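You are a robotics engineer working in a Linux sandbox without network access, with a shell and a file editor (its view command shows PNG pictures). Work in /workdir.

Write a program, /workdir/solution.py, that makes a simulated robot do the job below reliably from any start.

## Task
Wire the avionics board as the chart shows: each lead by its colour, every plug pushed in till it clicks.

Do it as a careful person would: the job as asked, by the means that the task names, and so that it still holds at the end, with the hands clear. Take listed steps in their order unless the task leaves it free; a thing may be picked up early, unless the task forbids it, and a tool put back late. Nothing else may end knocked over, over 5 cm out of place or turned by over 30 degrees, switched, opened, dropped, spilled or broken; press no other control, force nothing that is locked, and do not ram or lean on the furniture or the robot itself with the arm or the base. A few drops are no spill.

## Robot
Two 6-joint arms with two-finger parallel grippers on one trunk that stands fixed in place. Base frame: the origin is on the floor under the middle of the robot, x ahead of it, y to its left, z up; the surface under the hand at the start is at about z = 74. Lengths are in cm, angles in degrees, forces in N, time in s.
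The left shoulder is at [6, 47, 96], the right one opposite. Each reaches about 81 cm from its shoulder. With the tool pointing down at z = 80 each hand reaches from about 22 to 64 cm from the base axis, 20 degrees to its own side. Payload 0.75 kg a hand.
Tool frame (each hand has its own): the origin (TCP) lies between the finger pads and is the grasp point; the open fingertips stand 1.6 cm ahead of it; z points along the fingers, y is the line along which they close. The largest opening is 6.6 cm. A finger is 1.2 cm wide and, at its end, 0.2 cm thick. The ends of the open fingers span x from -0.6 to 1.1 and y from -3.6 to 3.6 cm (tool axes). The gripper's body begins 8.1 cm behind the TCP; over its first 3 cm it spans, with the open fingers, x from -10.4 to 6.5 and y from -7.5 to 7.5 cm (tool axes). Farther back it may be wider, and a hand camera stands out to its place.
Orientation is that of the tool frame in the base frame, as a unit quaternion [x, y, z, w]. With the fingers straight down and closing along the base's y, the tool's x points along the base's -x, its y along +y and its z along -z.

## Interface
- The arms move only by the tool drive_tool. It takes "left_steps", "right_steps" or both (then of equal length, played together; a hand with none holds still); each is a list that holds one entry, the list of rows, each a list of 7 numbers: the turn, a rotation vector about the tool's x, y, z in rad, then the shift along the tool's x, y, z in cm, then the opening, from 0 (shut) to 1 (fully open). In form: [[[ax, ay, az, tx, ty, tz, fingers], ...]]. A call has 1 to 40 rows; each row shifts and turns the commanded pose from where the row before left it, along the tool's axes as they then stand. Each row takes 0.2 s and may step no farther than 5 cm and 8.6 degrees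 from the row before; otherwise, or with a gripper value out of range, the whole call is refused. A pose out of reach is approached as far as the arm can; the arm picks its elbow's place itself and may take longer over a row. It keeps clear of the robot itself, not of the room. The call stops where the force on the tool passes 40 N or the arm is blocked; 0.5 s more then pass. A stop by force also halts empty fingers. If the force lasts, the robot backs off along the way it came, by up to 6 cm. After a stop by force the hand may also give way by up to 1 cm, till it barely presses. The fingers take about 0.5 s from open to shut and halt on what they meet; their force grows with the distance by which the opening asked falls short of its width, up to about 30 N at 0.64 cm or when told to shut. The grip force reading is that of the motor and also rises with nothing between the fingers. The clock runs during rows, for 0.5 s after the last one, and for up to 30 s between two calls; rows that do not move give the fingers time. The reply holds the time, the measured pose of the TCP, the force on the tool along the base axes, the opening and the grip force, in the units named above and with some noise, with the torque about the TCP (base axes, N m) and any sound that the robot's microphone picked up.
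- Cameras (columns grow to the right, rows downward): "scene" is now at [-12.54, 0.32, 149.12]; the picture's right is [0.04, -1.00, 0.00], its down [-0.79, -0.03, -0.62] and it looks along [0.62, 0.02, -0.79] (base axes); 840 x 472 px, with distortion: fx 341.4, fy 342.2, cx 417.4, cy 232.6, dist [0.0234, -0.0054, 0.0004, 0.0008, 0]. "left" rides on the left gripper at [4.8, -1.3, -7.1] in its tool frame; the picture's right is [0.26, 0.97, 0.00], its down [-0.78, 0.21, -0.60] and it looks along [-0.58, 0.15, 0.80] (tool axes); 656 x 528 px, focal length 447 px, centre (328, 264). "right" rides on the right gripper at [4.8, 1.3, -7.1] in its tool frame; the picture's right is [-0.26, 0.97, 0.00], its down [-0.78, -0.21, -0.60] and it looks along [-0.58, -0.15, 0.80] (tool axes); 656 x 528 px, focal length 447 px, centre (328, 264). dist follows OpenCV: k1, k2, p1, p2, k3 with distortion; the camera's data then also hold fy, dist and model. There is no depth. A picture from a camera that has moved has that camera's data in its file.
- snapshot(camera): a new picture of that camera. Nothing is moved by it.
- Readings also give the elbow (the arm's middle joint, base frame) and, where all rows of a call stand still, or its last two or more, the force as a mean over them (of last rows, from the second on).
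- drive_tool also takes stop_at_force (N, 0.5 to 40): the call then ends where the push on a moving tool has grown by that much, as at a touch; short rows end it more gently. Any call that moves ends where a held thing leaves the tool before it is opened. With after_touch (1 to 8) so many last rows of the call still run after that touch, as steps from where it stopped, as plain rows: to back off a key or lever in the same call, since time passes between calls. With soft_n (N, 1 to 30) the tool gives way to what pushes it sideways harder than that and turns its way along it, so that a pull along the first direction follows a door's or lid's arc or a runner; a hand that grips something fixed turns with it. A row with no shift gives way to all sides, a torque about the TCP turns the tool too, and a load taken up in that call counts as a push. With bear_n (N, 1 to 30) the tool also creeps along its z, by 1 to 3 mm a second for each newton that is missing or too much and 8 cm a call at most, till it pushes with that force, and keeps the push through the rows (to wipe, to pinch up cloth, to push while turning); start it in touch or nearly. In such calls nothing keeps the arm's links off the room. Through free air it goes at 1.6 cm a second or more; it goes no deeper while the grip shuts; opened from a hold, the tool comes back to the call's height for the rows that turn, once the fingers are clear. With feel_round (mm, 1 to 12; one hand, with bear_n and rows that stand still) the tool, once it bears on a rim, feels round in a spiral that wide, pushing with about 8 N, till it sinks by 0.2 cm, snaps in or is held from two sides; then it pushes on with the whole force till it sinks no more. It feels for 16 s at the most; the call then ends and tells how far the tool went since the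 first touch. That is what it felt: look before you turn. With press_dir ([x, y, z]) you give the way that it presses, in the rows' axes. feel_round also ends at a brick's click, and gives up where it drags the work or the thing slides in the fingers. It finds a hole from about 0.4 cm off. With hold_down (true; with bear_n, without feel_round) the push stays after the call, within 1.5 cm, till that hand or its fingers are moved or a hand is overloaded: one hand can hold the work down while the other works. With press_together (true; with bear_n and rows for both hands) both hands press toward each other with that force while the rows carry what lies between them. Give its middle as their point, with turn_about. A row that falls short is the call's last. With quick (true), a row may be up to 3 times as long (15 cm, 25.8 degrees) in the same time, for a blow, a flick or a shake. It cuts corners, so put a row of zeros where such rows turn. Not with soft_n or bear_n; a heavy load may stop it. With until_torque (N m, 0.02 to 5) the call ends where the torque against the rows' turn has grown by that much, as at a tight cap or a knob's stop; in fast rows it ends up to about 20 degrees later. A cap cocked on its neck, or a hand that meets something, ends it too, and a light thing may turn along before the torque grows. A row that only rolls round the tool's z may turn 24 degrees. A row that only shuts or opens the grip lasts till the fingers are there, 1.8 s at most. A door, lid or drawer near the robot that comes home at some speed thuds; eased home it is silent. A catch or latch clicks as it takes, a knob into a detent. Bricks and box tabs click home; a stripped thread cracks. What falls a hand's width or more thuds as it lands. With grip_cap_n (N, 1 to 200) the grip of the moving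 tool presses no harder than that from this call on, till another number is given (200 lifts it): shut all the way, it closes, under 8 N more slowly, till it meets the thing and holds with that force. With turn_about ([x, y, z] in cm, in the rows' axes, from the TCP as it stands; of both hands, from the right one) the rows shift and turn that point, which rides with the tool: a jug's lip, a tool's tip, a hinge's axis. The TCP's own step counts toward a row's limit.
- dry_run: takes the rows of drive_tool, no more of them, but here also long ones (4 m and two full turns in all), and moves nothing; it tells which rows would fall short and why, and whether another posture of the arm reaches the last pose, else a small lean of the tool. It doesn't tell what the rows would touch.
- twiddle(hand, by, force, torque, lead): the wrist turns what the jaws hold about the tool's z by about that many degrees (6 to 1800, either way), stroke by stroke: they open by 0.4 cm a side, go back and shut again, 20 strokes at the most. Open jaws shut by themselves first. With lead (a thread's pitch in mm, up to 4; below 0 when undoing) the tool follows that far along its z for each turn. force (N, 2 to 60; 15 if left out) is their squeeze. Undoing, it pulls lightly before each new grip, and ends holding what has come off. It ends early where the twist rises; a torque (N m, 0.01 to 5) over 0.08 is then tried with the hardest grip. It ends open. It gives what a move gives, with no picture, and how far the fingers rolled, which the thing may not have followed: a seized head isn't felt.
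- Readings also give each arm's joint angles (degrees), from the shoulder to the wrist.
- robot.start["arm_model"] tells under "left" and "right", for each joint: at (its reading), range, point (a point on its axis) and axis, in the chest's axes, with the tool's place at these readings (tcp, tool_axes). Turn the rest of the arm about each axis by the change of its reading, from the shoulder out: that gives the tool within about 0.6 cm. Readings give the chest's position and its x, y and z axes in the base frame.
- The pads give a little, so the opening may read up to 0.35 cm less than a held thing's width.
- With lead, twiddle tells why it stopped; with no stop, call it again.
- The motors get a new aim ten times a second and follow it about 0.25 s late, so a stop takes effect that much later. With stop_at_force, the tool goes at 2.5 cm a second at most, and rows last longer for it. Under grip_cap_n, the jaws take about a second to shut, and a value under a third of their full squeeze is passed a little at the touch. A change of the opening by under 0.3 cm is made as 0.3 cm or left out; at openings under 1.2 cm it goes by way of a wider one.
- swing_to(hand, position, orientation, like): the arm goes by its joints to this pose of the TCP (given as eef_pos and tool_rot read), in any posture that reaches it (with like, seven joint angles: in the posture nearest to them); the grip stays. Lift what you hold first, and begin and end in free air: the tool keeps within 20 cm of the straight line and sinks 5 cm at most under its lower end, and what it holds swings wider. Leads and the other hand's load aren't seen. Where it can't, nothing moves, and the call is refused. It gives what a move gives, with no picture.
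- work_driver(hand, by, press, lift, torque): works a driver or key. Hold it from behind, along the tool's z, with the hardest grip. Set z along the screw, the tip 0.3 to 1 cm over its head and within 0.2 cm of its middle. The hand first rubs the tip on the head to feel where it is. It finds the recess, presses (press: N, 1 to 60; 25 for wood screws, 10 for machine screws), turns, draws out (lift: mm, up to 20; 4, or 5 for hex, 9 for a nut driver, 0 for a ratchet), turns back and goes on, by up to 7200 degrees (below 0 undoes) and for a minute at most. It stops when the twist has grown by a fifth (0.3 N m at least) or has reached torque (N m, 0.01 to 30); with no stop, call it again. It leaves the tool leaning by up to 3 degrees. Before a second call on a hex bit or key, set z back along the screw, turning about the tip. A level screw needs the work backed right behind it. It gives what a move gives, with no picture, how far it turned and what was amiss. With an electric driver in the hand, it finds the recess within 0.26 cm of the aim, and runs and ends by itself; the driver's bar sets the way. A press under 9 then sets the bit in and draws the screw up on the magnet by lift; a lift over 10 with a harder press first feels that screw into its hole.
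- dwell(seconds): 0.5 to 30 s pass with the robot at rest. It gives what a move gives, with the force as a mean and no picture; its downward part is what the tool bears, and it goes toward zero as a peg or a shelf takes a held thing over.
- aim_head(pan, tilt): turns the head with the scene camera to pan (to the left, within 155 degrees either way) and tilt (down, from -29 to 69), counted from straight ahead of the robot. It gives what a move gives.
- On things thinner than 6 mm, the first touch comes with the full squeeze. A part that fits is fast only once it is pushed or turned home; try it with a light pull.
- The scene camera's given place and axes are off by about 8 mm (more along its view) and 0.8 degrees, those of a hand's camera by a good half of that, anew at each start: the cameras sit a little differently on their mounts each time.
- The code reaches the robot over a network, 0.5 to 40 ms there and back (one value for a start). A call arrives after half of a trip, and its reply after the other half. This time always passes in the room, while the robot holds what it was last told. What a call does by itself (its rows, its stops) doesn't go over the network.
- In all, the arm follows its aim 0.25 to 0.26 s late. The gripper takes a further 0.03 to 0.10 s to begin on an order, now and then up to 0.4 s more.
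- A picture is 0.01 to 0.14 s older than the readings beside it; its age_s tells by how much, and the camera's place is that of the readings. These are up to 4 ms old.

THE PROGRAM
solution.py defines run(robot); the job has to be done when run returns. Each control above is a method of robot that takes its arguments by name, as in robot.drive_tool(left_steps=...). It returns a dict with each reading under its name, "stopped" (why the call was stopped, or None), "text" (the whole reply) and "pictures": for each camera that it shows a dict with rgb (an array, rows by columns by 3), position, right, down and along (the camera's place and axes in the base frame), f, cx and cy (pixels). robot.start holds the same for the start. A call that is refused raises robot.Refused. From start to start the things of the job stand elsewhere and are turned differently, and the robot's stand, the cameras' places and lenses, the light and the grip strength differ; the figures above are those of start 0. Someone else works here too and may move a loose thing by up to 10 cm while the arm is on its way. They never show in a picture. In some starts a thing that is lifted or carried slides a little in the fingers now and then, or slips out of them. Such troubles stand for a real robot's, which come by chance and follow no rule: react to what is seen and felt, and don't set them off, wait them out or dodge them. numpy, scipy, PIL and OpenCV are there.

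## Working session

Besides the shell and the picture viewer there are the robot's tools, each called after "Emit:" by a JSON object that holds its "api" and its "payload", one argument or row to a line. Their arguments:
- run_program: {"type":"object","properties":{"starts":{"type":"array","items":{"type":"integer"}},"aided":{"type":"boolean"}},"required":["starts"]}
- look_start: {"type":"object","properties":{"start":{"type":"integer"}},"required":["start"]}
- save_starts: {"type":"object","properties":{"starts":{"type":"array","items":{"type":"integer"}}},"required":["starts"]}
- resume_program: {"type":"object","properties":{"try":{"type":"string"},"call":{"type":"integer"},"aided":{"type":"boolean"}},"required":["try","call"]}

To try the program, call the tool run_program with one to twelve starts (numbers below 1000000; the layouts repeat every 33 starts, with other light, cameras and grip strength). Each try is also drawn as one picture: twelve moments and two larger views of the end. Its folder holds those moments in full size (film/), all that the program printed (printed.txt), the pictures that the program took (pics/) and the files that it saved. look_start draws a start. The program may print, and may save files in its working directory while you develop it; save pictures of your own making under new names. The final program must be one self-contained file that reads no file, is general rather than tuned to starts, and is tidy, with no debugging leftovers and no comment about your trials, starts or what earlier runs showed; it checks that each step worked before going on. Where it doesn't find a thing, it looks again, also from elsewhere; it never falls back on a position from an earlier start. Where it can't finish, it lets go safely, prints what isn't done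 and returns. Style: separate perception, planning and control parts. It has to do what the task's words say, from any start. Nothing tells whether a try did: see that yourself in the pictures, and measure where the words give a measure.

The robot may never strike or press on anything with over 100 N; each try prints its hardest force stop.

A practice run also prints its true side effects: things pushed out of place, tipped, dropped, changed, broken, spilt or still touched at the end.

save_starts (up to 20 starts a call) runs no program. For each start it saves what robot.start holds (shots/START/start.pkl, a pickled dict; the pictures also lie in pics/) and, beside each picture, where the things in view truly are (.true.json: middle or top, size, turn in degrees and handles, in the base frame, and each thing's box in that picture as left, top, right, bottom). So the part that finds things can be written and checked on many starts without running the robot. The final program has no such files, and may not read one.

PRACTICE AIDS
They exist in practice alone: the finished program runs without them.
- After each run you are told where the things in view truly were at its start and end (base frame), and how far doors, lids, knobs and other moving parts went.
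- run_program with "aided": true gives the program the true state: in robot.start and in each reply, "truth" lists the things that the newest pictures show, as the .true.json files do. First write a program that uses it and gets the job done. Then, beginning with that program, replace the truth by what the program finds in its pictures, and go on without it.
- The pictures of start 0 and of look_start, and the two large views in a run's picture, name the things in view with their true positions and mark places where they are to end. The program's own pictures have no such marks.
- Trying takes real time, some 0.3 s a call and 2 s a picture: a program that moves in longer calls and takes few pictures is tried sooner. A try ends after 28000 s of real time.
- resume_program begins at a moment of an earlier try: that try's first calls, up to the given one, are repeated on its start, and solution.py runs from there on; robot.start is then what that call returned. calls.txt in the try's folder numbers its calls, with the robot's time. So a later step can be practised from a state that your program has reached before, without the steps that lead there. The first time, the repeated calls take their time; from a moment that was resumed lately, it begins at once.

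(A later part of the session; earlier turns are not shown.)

```bash
cd /workdir && cat src/h_skills.py
```

```text
# =============================================================================
# Skills: looking about, taking hold, pushing home
# =============================================================================

@dataclass
class Hold:
    """How a hand has its end of the lead.

    That is the plug's pose in the tool's frame, whether it has only the cord, by how many degrees the far plug
    turned out to be twisted when it hung free, and whether the plug has shifted too far to be pushed home.
    """
    grip: np.ndarray
    by_cord: bool = False
    twist: float = 0.0
    spoilt: bool = False

    @property
    def across(self):
        return abs(self.grip[1, 0]) > 0.7

    def cord_end(self):
        return PINCH if self.by_cord else carry(self.grip, CORD_END)

    def free_length(self):
        return CORD_LENGTH - (CORD_END[2] - CORD_GRIP[2]) * self.by_cord

    def width(self, plug):
        return CORD_WIDTH if self.by_cord else plug.thickness if self.across else plug.width

    def overhang(self):
        """How far the fingertips stand out past the plug's shoulder, where they would meet the socket first."""
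        return carry(inverse(self.grip), np.vstack(finger_parts(0)) * [1, 0, 1])[:, 2].max()

    def upright_tool(self, cord_end, azimuth):
        """The tool's pose that has the plug point down, with the cord leaving the hold at a place."""
        axes = upright((0, 0, 0), azimuth) @ inverse(pose(frame_along(self.grip[:3, 2], [0, 1, 0]), self.grip[:3, 3]))
        return shifted(axes, cord_end - carry(axes, self.cord_end()))


def facing(plug_pose, azimuth):
    """A round plug's pose, rolled to suit a hand that comes along the azimuth."""
    return pose(frame_along(plug_pose[:3, 2], heading(azimuth + 90)), plug_pose[:3, 3])


def flipped(plug_pose):
    return plug_pose @ pose(rotation(np.pi * UP))


def roll_between(plug_pose, other):
    """By how many degrees another hanging flat plug is turned, within a quarter turn either way."""
    return (azimuth_of(other[:3, 1]) - azimuth_of(plug_pose[:3, 1]) + 90) % 180 - 90


class Skills:
    """The single steps of the job. Each checks its own outcome and raises Setback if it failed."""

    def __init__(self, robot):
        self.robot, self.hands = robot, Hands(robot)
        self.calibration, self.arms = self.hands.calibration, self.hands.arms
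        self.planner, self.lead, self.holds = None, None, {}
        self.reseatings = dict.fromkeys(SOCKETS, 0)

    # ---- getting about

    def stance_now(self, side):
        tool, arm = self.hands.tool(side), self.arms[side]
        return Stance(side, tool, arm.q, self.planner.balls(side, tool, arm.q, arm.gap), 0.0)

    def anchors(self):
        return [self.calibration.socket(name) - CORD_END for name in self.lead.sockets if name in self.planner.seated]

    def overstretch(self, tools):
        if not self.holds:
            return 0
        ends = [carry(tools[side], hold.cord_end()) for side, hold in self.holds.items()] + self.anchors()
        length = min(hold.free_length() for hold in self.holds.values())
        return max((np.linalg.norm(a - b) - (length - 2) for a, b in permutations(ends, 2)), default=0)

    def detours(self, sides):
        """Readings with the hands above the board, each to its own side."""
        board = self.calibration.board()[:3, 3]
        for height, back, azimuth in product((20, 13), (4, 10), (60, 30)):
            stances = [self.planner.stance(side, pose(tool_axes(-azimuth * OUTWARD[side], 40), board + [-back, 7.5 * OUTWARD[side], height]), 2)
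                       for side in sides]
            if all(stance.cost < np.inf for stance in stances):
                yield {stance.side: stance.q for stance in stances}

    def travel(self, tools, **options):
        """Takes hands to true poses by a free way."""
        goals = {side: self.hands.readings_for(side, tool) for side, tool in tools.items()}
        goals = {side: q for side, q in goals.items() if abs(q - self.arms[side].q).max() > np.radians(1.5)}
        if not goals:
            return
        legs = self.planner.route({side: arm.q for side, arm in self.arms.items()}, goals,
                                  {side: arm.gap for side, arm in self.arms.items()}, self.overstretch, self.detours(goals))
        if legs is None:
            raise Setback("no free way for the " + " and the ".join(goals) + " hand")
        for ends, lift in legs:
            self.hands.sweep(ends, lift, **options)
            self.check_holds()

    @staticmethod
    def rest_pose(side):
        return pose(tool_axes(-25 * OUTWARD[side], 0), (30, 36 * OUTWARD[side], 100))

    def rest(self, *sides):
        self.travel({side: self.rest_pose(side) for side in sides})

    def viewing(self, side, target, axes, distance, dip=0.0):
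        """Tool pose from which the camera sees a target at a distance, dip degrees under the picture's middle."""
        spot = carry(self.calibration.mount(side), distance * np.array([0, -np.sin(np.radians(dip)), np.cos(np.radians(dip))]))
        return pose(axes, target - axes @ spot)

    # ---- the board

    def find_board(self):
        for pan, tilt in ((0, 50), (-10, 44), (8, 56)):
            self.hands.absorb(self.robot.aim_head(pan=pan, tilt=tilt))
            picture = Picture(self.hands.snapshot("scene"))
            found = locate_board(picture, USUAL_TABLE_Z)
            if found is not None:
                self.calibration.place_board(found[0], found[1], USUAL_TABLE_Z + SOCKET_HEIGHT, found[2])
                return locate_table(picture, USUAL_TABLE_Z)
        raise Setback("the board is not to be seen")

    def measure_mount(self, side):
        for turn in (0, 25, -25, 50):
            if turn:
                self.travel({side: self.rest_pose(side) @ pose(rotation(UP * np.radians(turn)))})
            found = fit_fingers(Picture(self.hands.snapshot(side)), self.calibration.mounts[side], self.arms[side].gap)
            if found:
                return self.calibration.place_camera(side, *found)
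        raise Setback(f"the {side} camera doesn't show its fingertips")

    def study_board(self, side):
        """Looks at the board from several sides, which calibrates the arm."""
        middle, views, gains = self.calibration.board()[:3, 3], 0, []
        radial = azimuth_of(middle - self.arms[side].chain.shoulder)
        for turn, tilt, distance, dip in ((0, -5, 30, 0), (50, -15, 24, 0), (40, 42, 22, 16), (-35, 42, 22, 16), (-30, 5, 22, 0)):
            axes = tool_axes(radial + turn * OUTWARD[side], tilt)
            stance = best_stance(
                self.planner.stance(side, self.viewing(side, middle + [-back, aside * OUTWARD[side], 0], axes, distance, dip), FULL_GAP)
                for back in (0, 3) for aside in (2, 6, 10))
            if stance:
                self.travel({side: stance.tool})
                picture = self.hands.look(side)
                if self.calibration.observe(side, self.arms[side].q, picture, self.planner.free_sockets(), dark_spots(picture), 5):
                    views += 1
                    gains.append(colour_gains(picture, self.calibration.board()))
        gains = [g for g in gains if g is not None]
        if views < 3 or not gains:
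            raise Setback(f"the {side} camera doesn't show the sockets")
        self.hands.gains[side] = self.hands.gains[side] * np.median(gains, 0)

    def get_ready(self):
        for side in SIDES:
            self.arms[side].opening = 1.0
        self.hands.sweep({side: self.hands.readings_for(side, self.rest_pose(side)) for side in SIDES}, lift=3)
        self.planner = Planner(self.calibration, self.find_board())
        for side in SIDES:
            self.measure_mount(side)
            self.study_board(side)
            self.rest(side)

    # ---- taking a lead from the table

    def survey(self, side, x, aside):
        """A picture from above of a place on the table, aside from the board's middle; None if the arm can't take one."""
        target = np.array([x, self.calibration.board()[1, 3] + OUTWARD[side] * aside, self.planner.table_z])
        stance = best_stance(
            self.planner.stance(side, self.viewing(side, target, tool_axes(turn * OUTWARD[side], tilt), 36), FULL_GAP)
            for turn in (10, -10, -30) for tilt in (-30, -20, -10, 0, 10))
        if stance is None:
            return None
        self.arms[side].opening = 1.0
        self.travel({side: stance.tool, OTHER[side]: self.rest_pose(OTHER[side])})
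        return self.hands.look(side)

    def level_tool(self, plug_pose, grip, floor_z):
        """The tool's pose above a lying plug for a grip, with the fingertips clear of the floor."""
        tool = min((T @ inverse(grip) for T in (plug_pose, flipped(plug_pose))), key=lambda T: T[2, 2])
        return shifted(tool, UP * max(0.0, floor_z + 0.08 - carry(tool, np.vstack(finger_parts(0)))[:, 2].min()))

    def table_grasps(self, side, sighting, shift=0.0, rise=0.0):
        """Costed ways to take a lying plug, shift nearer its pin and rise higher than usual: the grip and the tool's pose."""
        plug, on_edge = self.lead.plug, lies_on_edge(self.lead.plug, sighting.pose)
        lying = lying_pose(sighting.middle, sighting.pose[:3, 2], on_edge)
        for slant, extra in ((SLANT, 0), (70, 16), (90, 14), (110, 18)):
            grip = grip_pose((PLUG_GRIP if slant == SLANT else MIDDLE) + [0, 0, shift], slant, on_edge)
            tool = self.level_tool(lying, grip, sighting.middle[2] - (plug.width if on_edge else plug.thickness) / 2 + rise)
            cost = extra + sum(self.planner.stance(side, shifted(tool, UP * up), plug.width + 1.3).cost for up in (0, 6)) / 2
            yield cost, shifted(grip, (lying[:3, 3] - (tool @ grip)[:3, 3]) @ tool[:3, :3]), tool

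    def look_down_on(self, side, sighting, height, margin, doubt):
        """Brings the open hand to a height over a lying plug. Gives its picture, and where the plug lies in that."""
        grasp = cheapest(self.table_grasps(side, sighting))
        if grasp is None:
            raise Setback("the plug lies out of reach")
        self.arms[side].opening = (self.lead.plug.width + 2 * margin) / FULL_GAP
        if height > 3:
            self.travel({side: shifted(grasp[2], UP * height), OTHER[side]: self.rest_pose(OTHER[side])})
        else:
            self.hands.move(side, shifted(grasp[2], UP * height))
        picture, wider = self.hands.look(side), lying_doubt(lies_on_edge(self.lead.plug, sighting.pose), 0.5, 1.2, 16, 10)
        seen = find_plug(picture, self.lead, Sighting(sighting.pose, doubt), [wider], 0.68)
        if seen is None:
            raise Setback("the plug isn't where it was")
        return picture, seen

    def take_from_table(self, side, sighting):
        on_edge = lies_on_edge(self.lead.plug, sighting.pose)
        height_doubt, lean_doubt = (0.25, 3) if floor_depth(self.calibration.board(), sighting.middle) == SOCKET_HEIGHT else (0.8, 10)
        picture, rough = self.look_down_on(side, sighting, 6, 1.25, lying_doubt(on_edge, height_doubt, 1.2, 8, lean_doubt))
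        shift, margin, rise = clear_grip(picture, self.lead, rough)
        _, fine = self.look_down_on(side, rough, 2, FINGER_MARGIN, lying_doubt(on_edge, 0.15, 0.3, 4, 3))
        _, grip, tool = cheapest(self.table_grasps(side, fine, shift, rise)) or cheapest(self.table_grasps(side, rough))
        if margin < FINGER_MARGIN:
            self.hands.set_gap(side, self.lead.plug.width + 2 * margin)
        self.hands.settle(side, shifted(tool, UP * 1.2), PINCH, 0.3 * margin, 2)
        self.hands.move(side, tool, speed=5)
        if self.arms[side].wrench[2] < TOUCH:
            self.hands.settle(side, tool, PINCH, 0.2, 1)
        self.close_on(side, Hold(inverse(self.hands.tool(side)) @ tool @ grip))
        self.hands.move(side, shifted(self.hands.tool(side), UP * 6), speed=6)
        self.measure_hold(side, self.hands.look(side))

    # ---- what is in hand

    def new_holds(self, by_cord=False):
        if by_cord:
            return [Hold(grip_pose(CORD_GRIP, CORD_SLANT), by_cord)]
        return [Hold(shifted(grip_pose(PLUG_GRIP, SLANT, across), TIPWARD)) for across in ([False] if self.lead.plug.round else [False, True])]

    def has_hold(self, side, hold):
        width = hold.width(self.lead.plug)
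        return width - (0.33 if hold.by_cord else 0.3) < self.arms[side].gap < width + (0.15 if hold.by_cord else 0.02)

    def forget_lost_holds(self):
        """Gives the hands whose fingers have closed on nothing since they took hold."""
        lost = [side for side, hold in self.holds.items()
                if self.arms[side].gap < hold.width(self.lead.plug) - (0.33 if hold.by_cord else 0.45)]
        for side in lost:
            del self.holds[side]
        return lost

    def check_holds(self):
        for side in self.forget_lost_holds():
            raise Setback(f"the lead has slipped from the {side} hand")

    def close_on(self, side, hold):
        """Shuts a hand. A flat plug may turn between the fingers as they meet it."""
        hold.grip[1, 3] = 0
        self.hands.set_gap(side, 0)
        for result in (hold, Hold(hold.grip @ pose(rotation(UP * np.pi / 2)), hold.by_cord)):
            if self.has_hold(side, result):
                self.holds[side] = result
                return
        gap = self.arms[side].gap
        self.hands.set_gap(side, self.lead.plug.width + 1.3)
        raise Setback(f"the {side} fingers closed to {gap:.2f} cm")

    def measure_hold(self, side, picture, least=0.55):
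        """Updates where the plug sits in the fingers. Tells whether the picture showed it."""
        self.check_holds()
        hold, tool = self.holds[side], self.hands.tool(side)
        square = pose(frame_along(hold.grip[:3, 2] * [1, 0, 1], [0, 1, 0]), hold.grip[:3, 3] * [1, 0, 1])
        if hold.across:
            square = square @ pose(rotation(UP * np.pi / 2))
        doubts = [spread((0.04, shift, shift), (turn, 1.5, 1.5)) if hold.across else spread((shift, 0.04, shift), (1.5, turn, 1.5))
                  for shift, turn in ((0.25, 4), (0.4, 12), (0.8, 28))]
        seen = find_plug(picture, self.lead, Sighting(tool @ square, doubts[0]), doubts[1:], least)
        if seen:
            hold.grip = inverse(tool) @ seen.pose
        return seen is not None

    @staticmethod
    def drawn_back(tool, share=1.0):
        return shifted(tool, share * (1.5 * UP - 3.5 * tool[:3, 2]))

    def back_off(self, side):
        """Draws an empty hand back along its fingers, so that cords slip off them, till it is over those on the board."""
        tool, other = self.drawn_back(self.hands.tool(side)), self.stance_now(OTHER[side])
        self.hands.move(side, tool, speed=10)
        if tool[2, 3] < self.calibration.board()[2, 3] + 9:
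            ways = [shifted(tool, up * UP - back * tool[:3, 2]) for up, back in ((3, 4.5), (4.5, 2.5), (6, 0))]
            best = cheapest((self.planner.stance(side, way, 2, [other]).cost + 4 * k, way) for k, way in enumerate(ways))
< truncated lines 288-506 >
...= [working] + [self.planner.stance(working.side, shifted(working.tool, up * UP - back * working.tool[:3, 2]), 2)
                              for up, back in ((7, 0), (1.5, 3.5), (4.5, 8))]
        anchor = carry(working.tool, holds[working.side].cord_end())
        rings = ((12, 8), (9, 11)) if hold.by_cord else ((14, 6), (12, 10))
        for bearing, (radius, height), azimuth in product(range(30, 211, 30), rings, range(-10, 111, 30)):
            place = anchor + radius * heading(bearing * OUTWARD[side]) + height * UP
            stance = self.planner.stance(side, hold.upright_tool(place, -azimuth * OUTWARD[side]), 1.2, others)
            yield stance.cost + 0.05 * np.linalg.norm(place - now), stance.tool

    def go_to_work(self, working, hold, tool):
        """Brings a hand to a pose near its working stance, and the other to rest or, with its end, to a place to wait."""
        side, other = working.side, OTHER[working.side]
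        if other not in self.holds:
            return self.travel({side: tool, other: self.rest_pose(other)}, speed=15)
        places = sorted(self.waiting_places(other, {**self.holds, side: hold}, working), key=first)
        if places[0][0] == np.inf:
            raise Setback("no room for the other hand")
        self.travel({side: tool, other: places[0][1]}, speed=15)

    def plug_in(self, side, socket):
        """Pushes the held plug home and lets go. One that then stands proud has trapped a cord, and is taken out again."""
        hold = self.holds[side]
        working = best_stance(self.seatings(side, socket, hold.grip, self.planner.seated))
        if working is None:
            raise Setback(f"the {side} hand can't get at {socket}")
        self.go_to_work(working, hold, shifted(working.tool, 7 * UP))
        azimuth = azimuth_of((working.tool @ hold.grip)[:3, 1]) - 90
        self.push_home(side, socket, azimuth)
        self.open_fingers(side)
        home = upright(self.calibration.socket(socket), azimuth)
        rise = seated_rise(self.hands.look(side), self.lead, home)
        if rise > MOST_RISE and self.reseatings[socket] < 2:
            print(f"{self.lead.colour} lead: the plug stands {rise:.2f} cm proud of {socket}")
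            self.reseatings[socket] += 1
            return self.pull_out(side, socket, hold, shifted(home, rise * UP) @ inverse(hold.grip))
        self.back_off(side)
        self.rest(side)

    def tip_offset(self, side, socket):
        """Where the held plug's tip is, seen from the socket's mouth."""
        return carry(self.hands.tool(side) @ self.holds[side].grip, self.lead.plug.tip) - self.calibration.socket(socket)

    def tool_for_tip(self, side, socket, azimuth, offset):
        """The tool's pose with the held plug upright and its tip at an offset from the socket's mouth."""
        shoulder = self.calibration.socket(socket) + offset + self.lead.plug.tip
        return upright(shoulder, azimuth) @ inverse(self.holds[side].grip)

    def sight_socket(self, side, socket, picture):
        """Corrects the arm's calibration by a socket's mouth. Tells whether the picture showed it."""
        mouth = find_mouth(picture, self.lead.plug, self.calibration.board() @ pose(None, [*SOCKETS[socket], 0]))
        return mouth is not None and self.calibration.observe(side, self.arms[side].q, picture, [socket], mouth[None], 1) > 0

    def take_aim(self, side, socket, azimuth):
        """Brings the plug just over the socket, and sees where both truly are. Tells whether the socket showed."""
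        plug, plug_shown, socket_shown = self.lead.plug, False, False
        crosswise = heading(azimuth_of(self.hands.tool(side)[:3, 2]) + 90)
        for height, aside in ((0.9, 0), (1.6, 1.0), (1.6, -1.0), (5, 0), (9, 0)):
            if plug_shown and (socket_shown or height > 2):
                break
            self.hands.move(side, self.tool_for_tip(side, socket, azimuth, height * UP + aside * crosswise), speed=10)
            picture = self.hands.look(side)
            plug_shown = plug_shown or self.measure_hold(side, picture, 0.75 if height < 2 else 0.55)
            socket_shown = socket_shown or (height < 2 and self.sight_socket(side, socket, picture))
        home = self.planner.stance(side, self.tool_for_tip(side, socket, azimuth, 0.3 * UP - plug.tip), plug.width)
        if not plug_shown or home.cost == np.inf or self.holds[side].overhang() > 0:
            self.holds[side].spoilt = True
            raise Setback("the plug has shifted in the fingers")
        if np.linalg.norm(self.tip_offset(side, socket) - 0.9 * UP) > 0.8:
            self.hands.move(side, self.tool_for_tip(side, socket, azimuth, 0.9 * UP), speed=10)
        return socket_shown

    def push_home(self, side, socket, azimuth):
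        """From above the socket: pushes the plug in till it clicks."""
        clicks = self.hands.clicks
        for doubt, brushing in zip((1.0, 1.4, 1.8), (None, 0, 90, 45, 135)[self.reseatings[socket]:]):
            sighted = self.take_aim(side, socket, azimuth)
            search = MouthSearch(azimuth_of(self.hands.tool(side)[:3, 2]), doubt * np.array((0.14, 0.08) if sighted else (0.2, 0.2)))
            if brushing is not None:
                self.brush_over(side, socket, azimuth, azimuth + brushing)
            try:
                if self.feel_for_mouth(side, socket, azimuth, search):
                    self.bear_down(side, socket, azimuth, clicks)
            except Setback as setback:
                if side not in self.holds:
                    raise
                print(f"{self.lead.colour} lead: {setback}")
            self.hands.relax(side)
            if self.hands.clicks > clicks:
                self.planner.seated[socket] = self.lead.plug
                return
            self.draw_out(side, socket)
        raise Setback(f"no click from {socket}")

    def brush_over(self, side, socket, azimuth, bearing):
        """Comes down beside the socket and draws the pin low along the mouth's edge, which pushes a cord out of the way."""
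        tip, other = carry(self.holds[side].grip, self.lead.plug.tip), self.stance_now(OTHER[side])
        for run_up, top, way in product((2.4, 1.8, 1.2), (7, 4), (bearing, bearing + 180)):
            tools = [self.tool_for_tip(side, socket, azimuth, along * heading(way) + aside * heading(way + 90) + height * UP)
                     for along, aside, height in ((0, 0, top), (-run_up, 0.5, top), (-run_up, 0.5, 0.4), (-0.9, 0.5, 0.15),
                                                  (1.3, 0.5, 0.15), (0.5, 0.3, 0.4))]
            if all(self.planner.stance(side, tool, self.arms[side].gap, [other]).cost < np.inf for tool in tools):
                for tool in tools:
                    self.hands.move(side, tool, speed=10)
                    self.hands.settle(side, tool, tip, 0.25, 1)
                return

    def feel_for_mouth(self, side, socket, azimuth, search):
        """Sets the pin down where the mouth is likeliest to be, again and again. Tells whether it has sunk in."""
        tip, drift = carry(self.holds[side].grip, self.lead.plug.tip), np.zeros(3)
        for _ in range(6):
            aim = search.best() - drift
            self.hands.settle(side, self.tool_for_tip(side, socket, azimuth, aim + 0.3 * UP), tip, 0.12)
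            self.hands.press(side, self.tool_for_tip(side, socket, azimuth, aim - 0.1 * UP), tip, -6 * UP)
            landed = self.tip_offset(side, socket)
            self.hands.press(side, self.tool_for_tip(side, socket, azimuth, landed), tip, -11 * UP)
            pushed = self.tip_offset(side, socket)
            if pushed[2] < np.clip(landed[2] - 0.1, -0.18, -0.05):
                return True
            search.missed(pushed)
            drift += 0.5 * (landed - aim - drift) * [1, 1, 0]
            self.draw_out(side, socket, 0.6)
        return False

    def bear_down(self, side, socket, azimuth, clicks):
        """With the pin in the socket: pushes harder and harder, easing any push from the side, and rocks a plug that jams."""
        plug, sideways = self.lead.plug, np.zeros(3)
        tip, entry = carry(self.holds[side].grip, plug.tip), self.tip_offset(side, socket) * [1, 1, 0]
        steps = [(12, 0, 0), (15, 0, 0), (20, 0, 0), (20, 0, 0), (22, 2, 0), (22, -2, 0), (22, 0, 2.5), (22, 0, -2.5),
                 (26, 3.5, 0), (26, -3.5, 0), (28, 0, 0)]
        for newtons, lean, nod in steps:
            offset = entry + self.tip_offset(side, socket) * UP
            pivot = pose(None, self.calibration.socket(socket) + offset)
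            rock = pose(rotation(np.radians(lean) * heading(azimuth) + np.radians(nod) * heading(azimuth + 90)))
            tool = pivot @ rock @ inverse(pivot) @ self.tool_for_tip(side, socket, azimuth, offset)
            self.hands.press(side, tool, tip, sideways - newtons * UP)
            now, felt = self.tip_offset(side, socket), self.arms[side].wrench[:3] * [1, 1, 0]
            if self.hands.clicks > clicks:
                if now[2] < 0.07 - plug.pin_length or lean or nod:
                    return
            elif np.linalg.norm(now[:2] - entry[:2]) > 0.45 or (newtons >= 20 and now[2] > -0.3):
                raise Setback(f"the plug doesn't go into {socket}")
            elif now[2] < -0.25 - plug.pin_length:
                raise Setback("the plug slides in the fingers")
            sideways = np.clip(sideways + 0.7 * felt * ramp(np.linalg.norm(felt), 4, 8), -12, 12)

    def draw_out(self, side, socket, height=2.0):
        """Pulls the held plug straight up, rocking it if need be, till its tip is at a height over the socket."""
        start, tip = self.hands.tool(side), carry(self.holds[side].grip, self.lead.plug.tip)
        for newtons, lean in ((5, 0), (10, 0), (15, 0), (18, 2), (18, -2), (22, 0), (26, 3), (26, -3), (32, 0)):
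            if self.tip_offset(side, socket)[2] < -0.1:
                rock = pose(rotation(np.radians(lean) * np.cross(self.holds[side].grip[:3, 2], [0, 1, 0])))
                tool = shifted(start, (self.hands.tool(side) - start)[:3, 3] * UP) @ pose(None, tip) @ rock @ pose(None, -tip)
                self.hands.press(side, tool, tip, newtons * UP)
        self.hands.relax(side)
        self.check_holds()
        if self.tip_offset(side, socket)[2] < -0.25:
            raise Setback(f"the plug is stuck in {socket}")
        self.hands.move(side, shifted(self.hands.tool(side), max(0.2, height - self.tip_offset(side, socket)[2]) * UP), speed=8)

    def unplug(self, socket, hold, working):
        """Takes a seated plug in the given stance and pulls it out."""
        side, plug = working.side, self.lead.plug
        self.arms[side].opening = (hold.width(plug) + 1) / FULL_GAP
        self.go_to_work(working, hold, self.drawn_back(working.tool, 1.3))
        self.hands.move(side, self.drawn_back(working.tool, 0.6), speed=10)
        seen = find_plug(self.hands.look(side), self.lead, Sighting(working.tool @ hold.grip, spread(0.2, 1.5)))
        if seen is None:
            raise Setback(f"the plug in {socket} is not to be seen")
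        self.pull_out(side, socket, hold, shifted(working.tool, seen.middle - carry(working.tool @ hold.grip, MIDDLE)))

    def pull_out(self, side, socket, hold, tool):
        """Shuts the fingers on a seated plug at this tool pose and pulls it out. One that sticks is pushed back."""
        self.hands.settle(side, tool, PINCH, 0.12)
        self.close_on(side, Hold(inverse(self.hands.tool(side)) @ tool @ hold.grip))
        try:
            self.draw_out(side, socket)
        except Setback:
            if side in self.holds:
                self.hands.press(side, self.hands.tool(side), carry(hold.grip, self.lead.plug.tip), -20 * UP)
                self.hands.relax(side)
                self.let_go(side)
            raise
        del self.planner.seated[socket]
        self.hands.move(side, shifted(self.hands.tool(side), 4 * UP), speed=10)
        self.measure_hold(side, self.hands.look(side))

    # ---- looking the work over, and giving up

    def open_holes(self, side):
        """The sockets that show empty from above though a plug has clicked in them."""
        board = self.calibration.board()[:3, 3]
        stance = best_stance(
            self.planner.stance(side, self.viewing(side, board + [0, 5 * OUTWARD[side], 0], tool_axes(-turn * OUTWARD[side], tilt), 30, 12), FULL_GAP)
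            for turn in (0, 20, 40) for tilt in (-10, 5))
        if stance is None:
            return []
        self.arms[side].opening = 1.0
        self.travel({side: stance.tool})
        picture, empty = self.hands.look(side), []
        self.rest(side)
        spots = picture.on_level(dark_spots(picture), board[2])
        for lead, name in ((lead, name) for lead in CHART for name in lead.sockets if name in self.planner.seated):
            mouth = self.calibration.socket(name)
            if (np.linalg.norm(spots - mouth, axis=1) < 0.5).any() and shows_bare(picture, self.calibration.board(), name):
                if find_plug(picture, lead, Sighting(upright(mouth, 0), spread(0.3, 2))) is None:
                    empty.append(name)
        return empty

    def laying_ways(self, side):
        """Costed ways to put a held end down: the tool's poses, from above to the last."""
        hold, board, anchors = self.holds[side], self.calibration.board(), self.anchors()
        if anchors:
            places = [(anchors[0] + 11 * heading(bearing), bearing) for bearing in range(0, 360, 30)]
        else:
            places = [(np.array([x, board[1, 3] + aside * OUTWARD[side], 0]), 180) for x in (30, 35) for aside in (27, 33, 39)]
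        for (place, bearing), turn, height in product(places, range(-150, 181, 30), (0.8, 2, 5)):
            floor_z = board[2, 3] - floor_depth(board, place)
            last = self.level_tool(lying_pose((*place[:2], floor_z + height), heading(bearing + turn), hold.across), hold.grip, floor_z)
            raised = pose(tool_axes(azimuth_of(last[:3, 1]) - 90, 10), last[:3, 3] + [17, 0, 20])
            way = [shifted(last, 5 * UP), last] if anchors else [shifted(raised, 9 * UP), raised, last]
            cost = self.planner.stance(side, last, 3).cost + 3 * last[2, 3] + abs(turn) / 15
            if cost < np.inf:
                yield cost + self.planner.stance(side, way[0], 3).cost / 2, way

    def lay_down(self):
        """Lays the lead out on the mat, away from its edge; or, with one end seated, lowers the other. Then lets go."""
        if len(self.holds) == 2:
            self.release_end(min(SIDES, key=lambda side: self.hands.tool(side)[2, 3]))
        for side in list(self.holds):
            self.rest(OTHER[side])
            best = cheapest(self.laying_ways(side))
            if best:
                self.travel({side: best[1][0]}, speed=15, smooth=True)
                for tool in best[1][1:]:
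                    self.hands.move(side, tool, speed=8)
            self.let_go(side)
```

```bash
cd /workdir && sed -n 286,510p src/h_skills.py
```

```text
            ways = [shifted(tool, up * UP - back * tool[:3, 2]) for up, back in ((3, 4.5), (4.5, 2.5), (6, 0))]
            best = cheapest((self.planner.stance(side, way, 2, [other]).cost + 4 * k, way) for k, way in enumerate(ways))
            if best:
                self.hands.move(side, best[1], speed=12)
            if np.linalg.norm(self.arms[side].wrench[:3]) > SNAG and tool[2, 0] < -0.5:
                self.unhook(side, tool)

    def unhook(self, side, low):
        """Frees a camera that has caught under a cord: goes down again and rises with the hand level, so that the cord slides off."""
        other, options = self.stance_now(OTHER[side]), []
        for turn, tilt in product((0, -20, 20), (80, 70)):
            way = [pose(tool_axes(azimuth_of(low[:3, 2]) + turn, tilt), low[:3, 3] + up * UP) for up in (3.5, 12)]
            options.append((sum(self.planner.stance(side, tool, 2, [other]).cost for tool in way) + 0.1 * abs(turn) - tilt, way))
        best = cheapest(options)
        if best:
            self.hands.settle(side, shifted(low, UP), PINCH, 0.5, 2)
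            for tool in best[1]:
                self.hands.move(side, tool, speed=10)

    def open_fingers(self, side):
        hold = self.holds.pop(side)
        self.hands.set_gap(side, hold.width(self.lead.plug) + (2 if hold.by_cord else 0.8))

    def let_go(self, side):
        self.open_fingers(side)
        self.back_off(side)

    # ---- from hand to hand

    def loose_plug(self, tool, hold):
        """Where the plug should hang that is neither held nor seated: the far one, or the one under a hold on the cord."""
        plug = tool @ hold.grip
        middle = carry(plug, MIDDLE) if self.anchors() else hanging_from(carry(tool, hold.cord_end()), -plug[:3, 2], hold.free_length())
        return upright(middle + UP * MIDDLE[2], azimuth_of(plug[:3, 1]) - 90 + hold.twist)

    def hanging_grasps(self, side, plug_pose, wanted, others, azimuths):
        """Stances in which a hand would have a hanging plug by the wanted hold."""
        any_side = self.lead.plug.round or wanted.by_cord
        for plug in [facing(plug_pose, a) for a in azimuths] if any_side else [plug_pose, flipped(plug_pose)]:
            tool = plug @ inverse(wanted.grip)
            stance = self.planner.stance(side, tool, 4, others)
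            if stance.cost < np.inf:
                stance.cost += self.planner.stance(side, self.stand_off(tool, 8), 4, others).cost / 2
            yield stance

    @staticmethod
    def stand_off(tool, distance):
        return shifted(tool, distance * (0.25 * UP - unit(tool[:3, 2] * [1, 1, 0])))

    def offering_poses(self, holder):
        """Tool poses that have the loose plug hang over the board."""
        hold, board, anchors = self.holds[holder], self.calibration.board()[:3, 3], self.anchors()
        if anchors:
            for bearing, (radius, height), azimuth in product(range(90, 271, 30), ((9, 10), (5, 12)), range(20, 121, 20)):
                yield hold.upright_tool(anchors[0] + radius * heading(bearing) + height * UP, -azimuth * OUTWARD[holder])
        else:
            for back, aside, azimuth in product((4, 9), (-5, 2, 9), range(-20, 101, 20)):
                axes = pose(tool_axes(-azimuth * OUTWARD[holder], 30))
                place = np.array([max(30, board[0] - back), board[1] + aside, board[2] + 15])
                yield shifted(axes, place - carry(self.loose_plug(axes, hold), MIDDLE))

    def entanglement(self, grasp, holding_tool):
        """Cost of taking a plug with the cord from the seated end near the hand, or running back under it."""
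        cost = 0.0
        for anchor in self.anchors():
            cord = np.column_stack([np.linspace(anchor, holding_tool[:3, 3], 8)[:6], np.zeros(6)])
            bearing = angle_between((anchor - grasp.tool[:3, 3]) * [1, 1, 0], grasp.tool[:3, 2] * [1, 1, 0])
            cost += 2 * ramp(gap_between(grasp.balls, cord), 3, -1) + 10 * ramp(bearing, 100, 150)
        return cost

    def meeting(self, holder, wanted):
        """Tool poses for the hand that has the lead, and for the other on the loose plug by one of the costed holds."""
        hold, taker, options = self.holds[holder], OTHER[holder], []
        azimuths = -OUTWARD[taker] * np.arange(0, 101, 20)
        for tool in self.offering_poses(holder):
            stance = self.planner.stance(holder, tool, hold.width(self.lead.plug))
            if stance.cost < 15:
                options += [(cost + stance.cost + grasp.cost + self.entanglement(grasp, tool), tool, grasp.tool)
                            for cost, new in wanted
                            for grasp in self.hanging_grasps(taker, self.loose_plug(tool, hold), new, [stance], azimuths)
                            if grasp.cost < np.inf]
        best = cheapest(options)
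        if best is None:
            raise Setback("no place to pass the lead")
        return best[1:]

    def hoist(self, side, goal):
        """Lifts the lead to the goal's height, as near above where it lies as the arm can."""
        now = self.hands.tool(side)
        back = -(now @ self.holds[side].grip)[:3, 2] * [1, 1, 0]
        options = []
        for ahead, share, tilt in product((0, 8, 16), (0, 0.3, 0.6), (0, 15, 30)):
            place = (1 - share) * (now[:3, 3] + ahead * back) + share * goal[:3, 3]
            tool = pose(tool_axes(azimuth_of(now[:3, 1]) - 90, tilt), (*place[:2], goal[2, 3]))
            options.append((self.planner.stance(side, tool, 1.2).cost + 10 * share - 0.1 * ahead, tool))
        best = cheapest(options)
        if best:
            self.travel({side: best[1]}, speed=12, smooth=True)

    def pass_loose_plug(self, holder, wanted):
        """Lets the loose plug hang from one hand, and takes it with the other by one of the costed holds.

        A cord turns in the fingers, so the first meeting under such a hold is laid out for the plug facing any way.
        """
        taker, hold = OTHER[holder], self.holds[holder]
        for sought in ([(0, new) for new in self.new_holds()] if hold.by_cord else wanted, wanted, wanted):
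            high, low = self.meeting(holder, sought)
            if self.hands.tool(holder)[2, 3] < high[2, 3] - 8:
                self.hoist(holder, high)
            self.travel({holder: high}, speed=20, smooth=True)
            foreseen = self.loose_plug(self.hands.tool(holder), hold)
            doubt = spread(0.9, (8, 8, 50)) if self.anchors() else spread((1.3, 1.3, 0.8), (5, 5, 30))
            seen = self.spot_hanging(taker, Sighting(foreseen, doubt), low)
            if not self.lead.plug.round:
                hold.twist += roll_between(foreseen, seen.pose)
            stances = [(cost, new, self.grasp_for(taker, seen, new, low, (0, -20, 20))) for cost, new in wanted]
            best = cheapest((cost + stance.cost, new, stance.tool) for cost, new, stance in stances if stance)
            if best and best[0] < min(map(first, wanted)) + 20:
                return self.take_hanging(taker, seen, *best[1:])
            self.rest(taker)
        raise Setback("the plug hangs out of reach")

    def grasp_for(self, side, seen, wanted, tool, turns=(0,)):
        """The best stance for taking a hanging plug from about this tool pose. The fingers right a plug that is a little askew."""
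        azimuths, options = azimuth_of(tool[:3, 2]) + np.array(turns), []
        straight = upright(seen.middle + UP * MIDDLE[2], azimuth_of(seen.pose[:3, 1]) - 90)
        awaited = shifted(tool @ wanted.grip, seen.middle - carry(tool @ wanted.grip, MIDDLE))
        roll_weight = 0 if self.lead.plug.round or wanted.by_cord else 1.5 if wanted.across else 3
        for plug in (seen.pose, blend(seen.pose, straight, 0.5), awaited):
            askew = angle_between(plug[:3, 2], seen.pose[:3, 2]) + roll_weight * abs(roll_between(plug, seen.pose))
            if askew < 38:
                options += [replace(stance, cost=stance.cost + 0.3 * askew + 0.03 * angle_between(stance.tool[:3, 2], tool[:3, 2]))
                            for stance in self.hanging_grasps(side, plug, wanted, [self.stance_now(OTHER[side])], azimuths)]
        return best_stance(options)

    def vantage(self, side, middle, azimuth):
        """A tool pose from which a hanging plug shows from above, and against the mat if may be; or None."""
        board, holder, options = self.calibration.board(), self.stance_now(OTHER[side]), []
        for turn, (tilt, distance) in product(range(-60, 61, 20), ((25, 23), (35, 22), (15, 27))):
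            tool = self.viewing(side, middle, tool_axes(azimuth + turn, tilt), distance, 14)
            sight = middle - (tool @ self.calibration.mount(side))[:3, 3]
            ground = [middle + sight * (board[2, 3] - depth - middle[2]) / sight[2] for depth in (-2, 0, 2, 4)]
            bright = sum(floor_depth(board, place) == 0 or not 22 < place[0] < board[0, 3] + 16 for place in ground)
            options.append((self.planner.stance(side, tool, FULL_GAP, [holder]).cost + 2 * bright + 0.04 * abs(turn), tool))
        return (cheapest(options) or (0, None))[1]

    def spot_hanging(self, side, expected, tool):
        """Finds the free end, from the side and from above; a flat plug's turn shows best from above."""
        views = [self.stand_off(tool, 10), self.vantage(side, expected.middle, azimuth_of(tool[:3, 2]))]
        kinked = spread(1.6 if self.anchors() else 3, (33, 33, 30))
        for view in views if self.lead.plug.round else views[::-1]:
            if view is not None:
                self.arms[side].opening = 1.0
                self.travel({side: view})
                seen = self.watch_hanging(side, expected, [spread(1.6, (16, 16, 30)), kinked], 0.8, 0.66)
                if seen:
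                    return seen
        raise Setback("the hanging plug is not to be seen")

    def watch_hanging(self, side, expected, widenings, tolerance, least):
        """A sighting of a hanging plug that agrees with the one before, so that it has stopped swinging; or None."""
        last, misses = expected if expected.mark else None, 0
        for pause in (0.5, 1.3, 0.8, 2.2, 1.7, 3.1, 2.5, 3.5):
            self.check_holds()
            seen = find_plug(self.hands.look(side), self.lead, expected, widenings[:1 + misses], least)
            if seen and last and np.linalg.norm(seen.middle - last.middle) < tolerance:
                return seen
            last, misses = seen or last, misses + (seen is None)
            if misses == 2:
                return None
            self.hands.wait(pause)
        raise Setback("the hanging plug doesn't come to rest")

    def take_hanging(self, side, seen, wanted, tool):
        """Closes in on a hanging plug, or on its cord, from near this tool pose, and takes it."""
        sink = UP * (CORD_GRIP[2] - PLUG_GRIP[2]) * wanted.by_cord
        self.arms[side].opening = 4 / FULL_GAP
        self.travel({side: shifted(self.stand_off(tool, 9), sink)})
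        for distance, tolerance in ((4.5, 0.7), (0, 0.45))[:1 if wanted.by_cord else 2]:
            self.hands.move(side, shifted(self.stand_off(tool, distance), sink), speed=12)
            expected = Sighting(seen.pose, 4 * seen.covariance + spread(0.3, (2, 2, 6)), seen.mark)
            seen = self.watch_hanging(side, expected, [spread(0.9, (12, 12, 25))], tolerance, 0.6) or expected
            stance = self.grasp_for(side, seen, wanted, tool)
            if not seen.mark or stance is None or angle_between(stance.tool[:3, 2], tool[:3, 2]) > 50:
                raise Setback("the hanging plug is not where it can be taken")
            tool = stance.tool
        self.hands.settle(side, tool, PINCH, 0.2, 3)
        self.close_on(side, Hold(inverse(self.hands.tool(side)) @ tool @ wanted.grip, wanted.by_cord))
        if not wanted.by_cord:
            self.measure_hold(side, self.hands.look(side))

    def release_end(self, side):
        """With the lead in both hands, brings one hand under the other and lets its end hang."""
        keeper, hold = OTHER[side], self.holds[side]
        high, low = self.meeting(keeper, [(0, Hold(grip_pose(CORD_GRIP, SLANT), by_cord=True))])
        end = carry(self.loose_plug(high, self.holds[keeper]), CORD_END)
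        low = shifted(low, end - carry(low, hold.cord_end()))
        if self.hands.tool(side)[2, 3] > self.hands.tool(keeper)[2, 3] - 8:
            level = (high[2, 3] - low[2, 3]) / 2
            self.travel({keeper: shifted(high, [0, 7 * OUTWARD[keeper], -level]), side: shifted(low, [0, 7 * OUTWARD[side], level])})
        self.travel({keeper: high, side: low}, speed=12)
        self.let_go(side)

    # ---- plugging in

    def seatings(self, side, socket, grip, seated):
        """Stances with a plug in this grip home in the socket. It costs if other plugs would hide that from the camera."""
        board, mouth = azimuth_of(self.calibration.board()[:3, 0]), self.calibration.socket(socket)
        if self.lead.plug.round:
            grip = pose(frame_along(grip[:3, 2], [0, 1, 0]), grip[:3, 3])
        gap = Hold(grip).width(self.lead.plug) + 0.5
        for azimuth in range(-100, 101, 10) if self.lead.plug.round else (0, 180):
            stance = self.planner.stance(side, upright(mouth, board + azimuth) @ inverse(grip), gap, seated=seated)
            eye = (stance.tool @ self.calibration.mount(side))[:3, 3] + 2 * UP
            sight = np.column_stack([np.linspace(mouth, eye, 16), np.zeros(16)])
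            yield replace(stance, cost=stance.cost + 6 * ramp(gap_between(sight, self.planner.plug_balls(seated)), 0.8, 0))

    def waiting_places(self, side, holds, working):
        """Costed poses in which a hand keeps its end near while the other works in the given stance."""
        hold, now = holds[side], self.hands.tool(side)[:3, 3]
        others = [working] + [self.planner.stance(working.side, shifted(working.tool, up * UP - back * working.tool[:3, 2]), 2)
                              for up, back in ((7, 0), (1.5, 3.5), (4.5, 8))]
        anchor = carry(working.tool, holds[working.side].cord_end())
        rings = ((12, 8), (9, 11)) if hold.by_cord else ((14, 6), (12, 10))
        for bearing, (radius, height), azimuth in product(range(30, 211, 30), rings, range(-10, 111, 30)):
```

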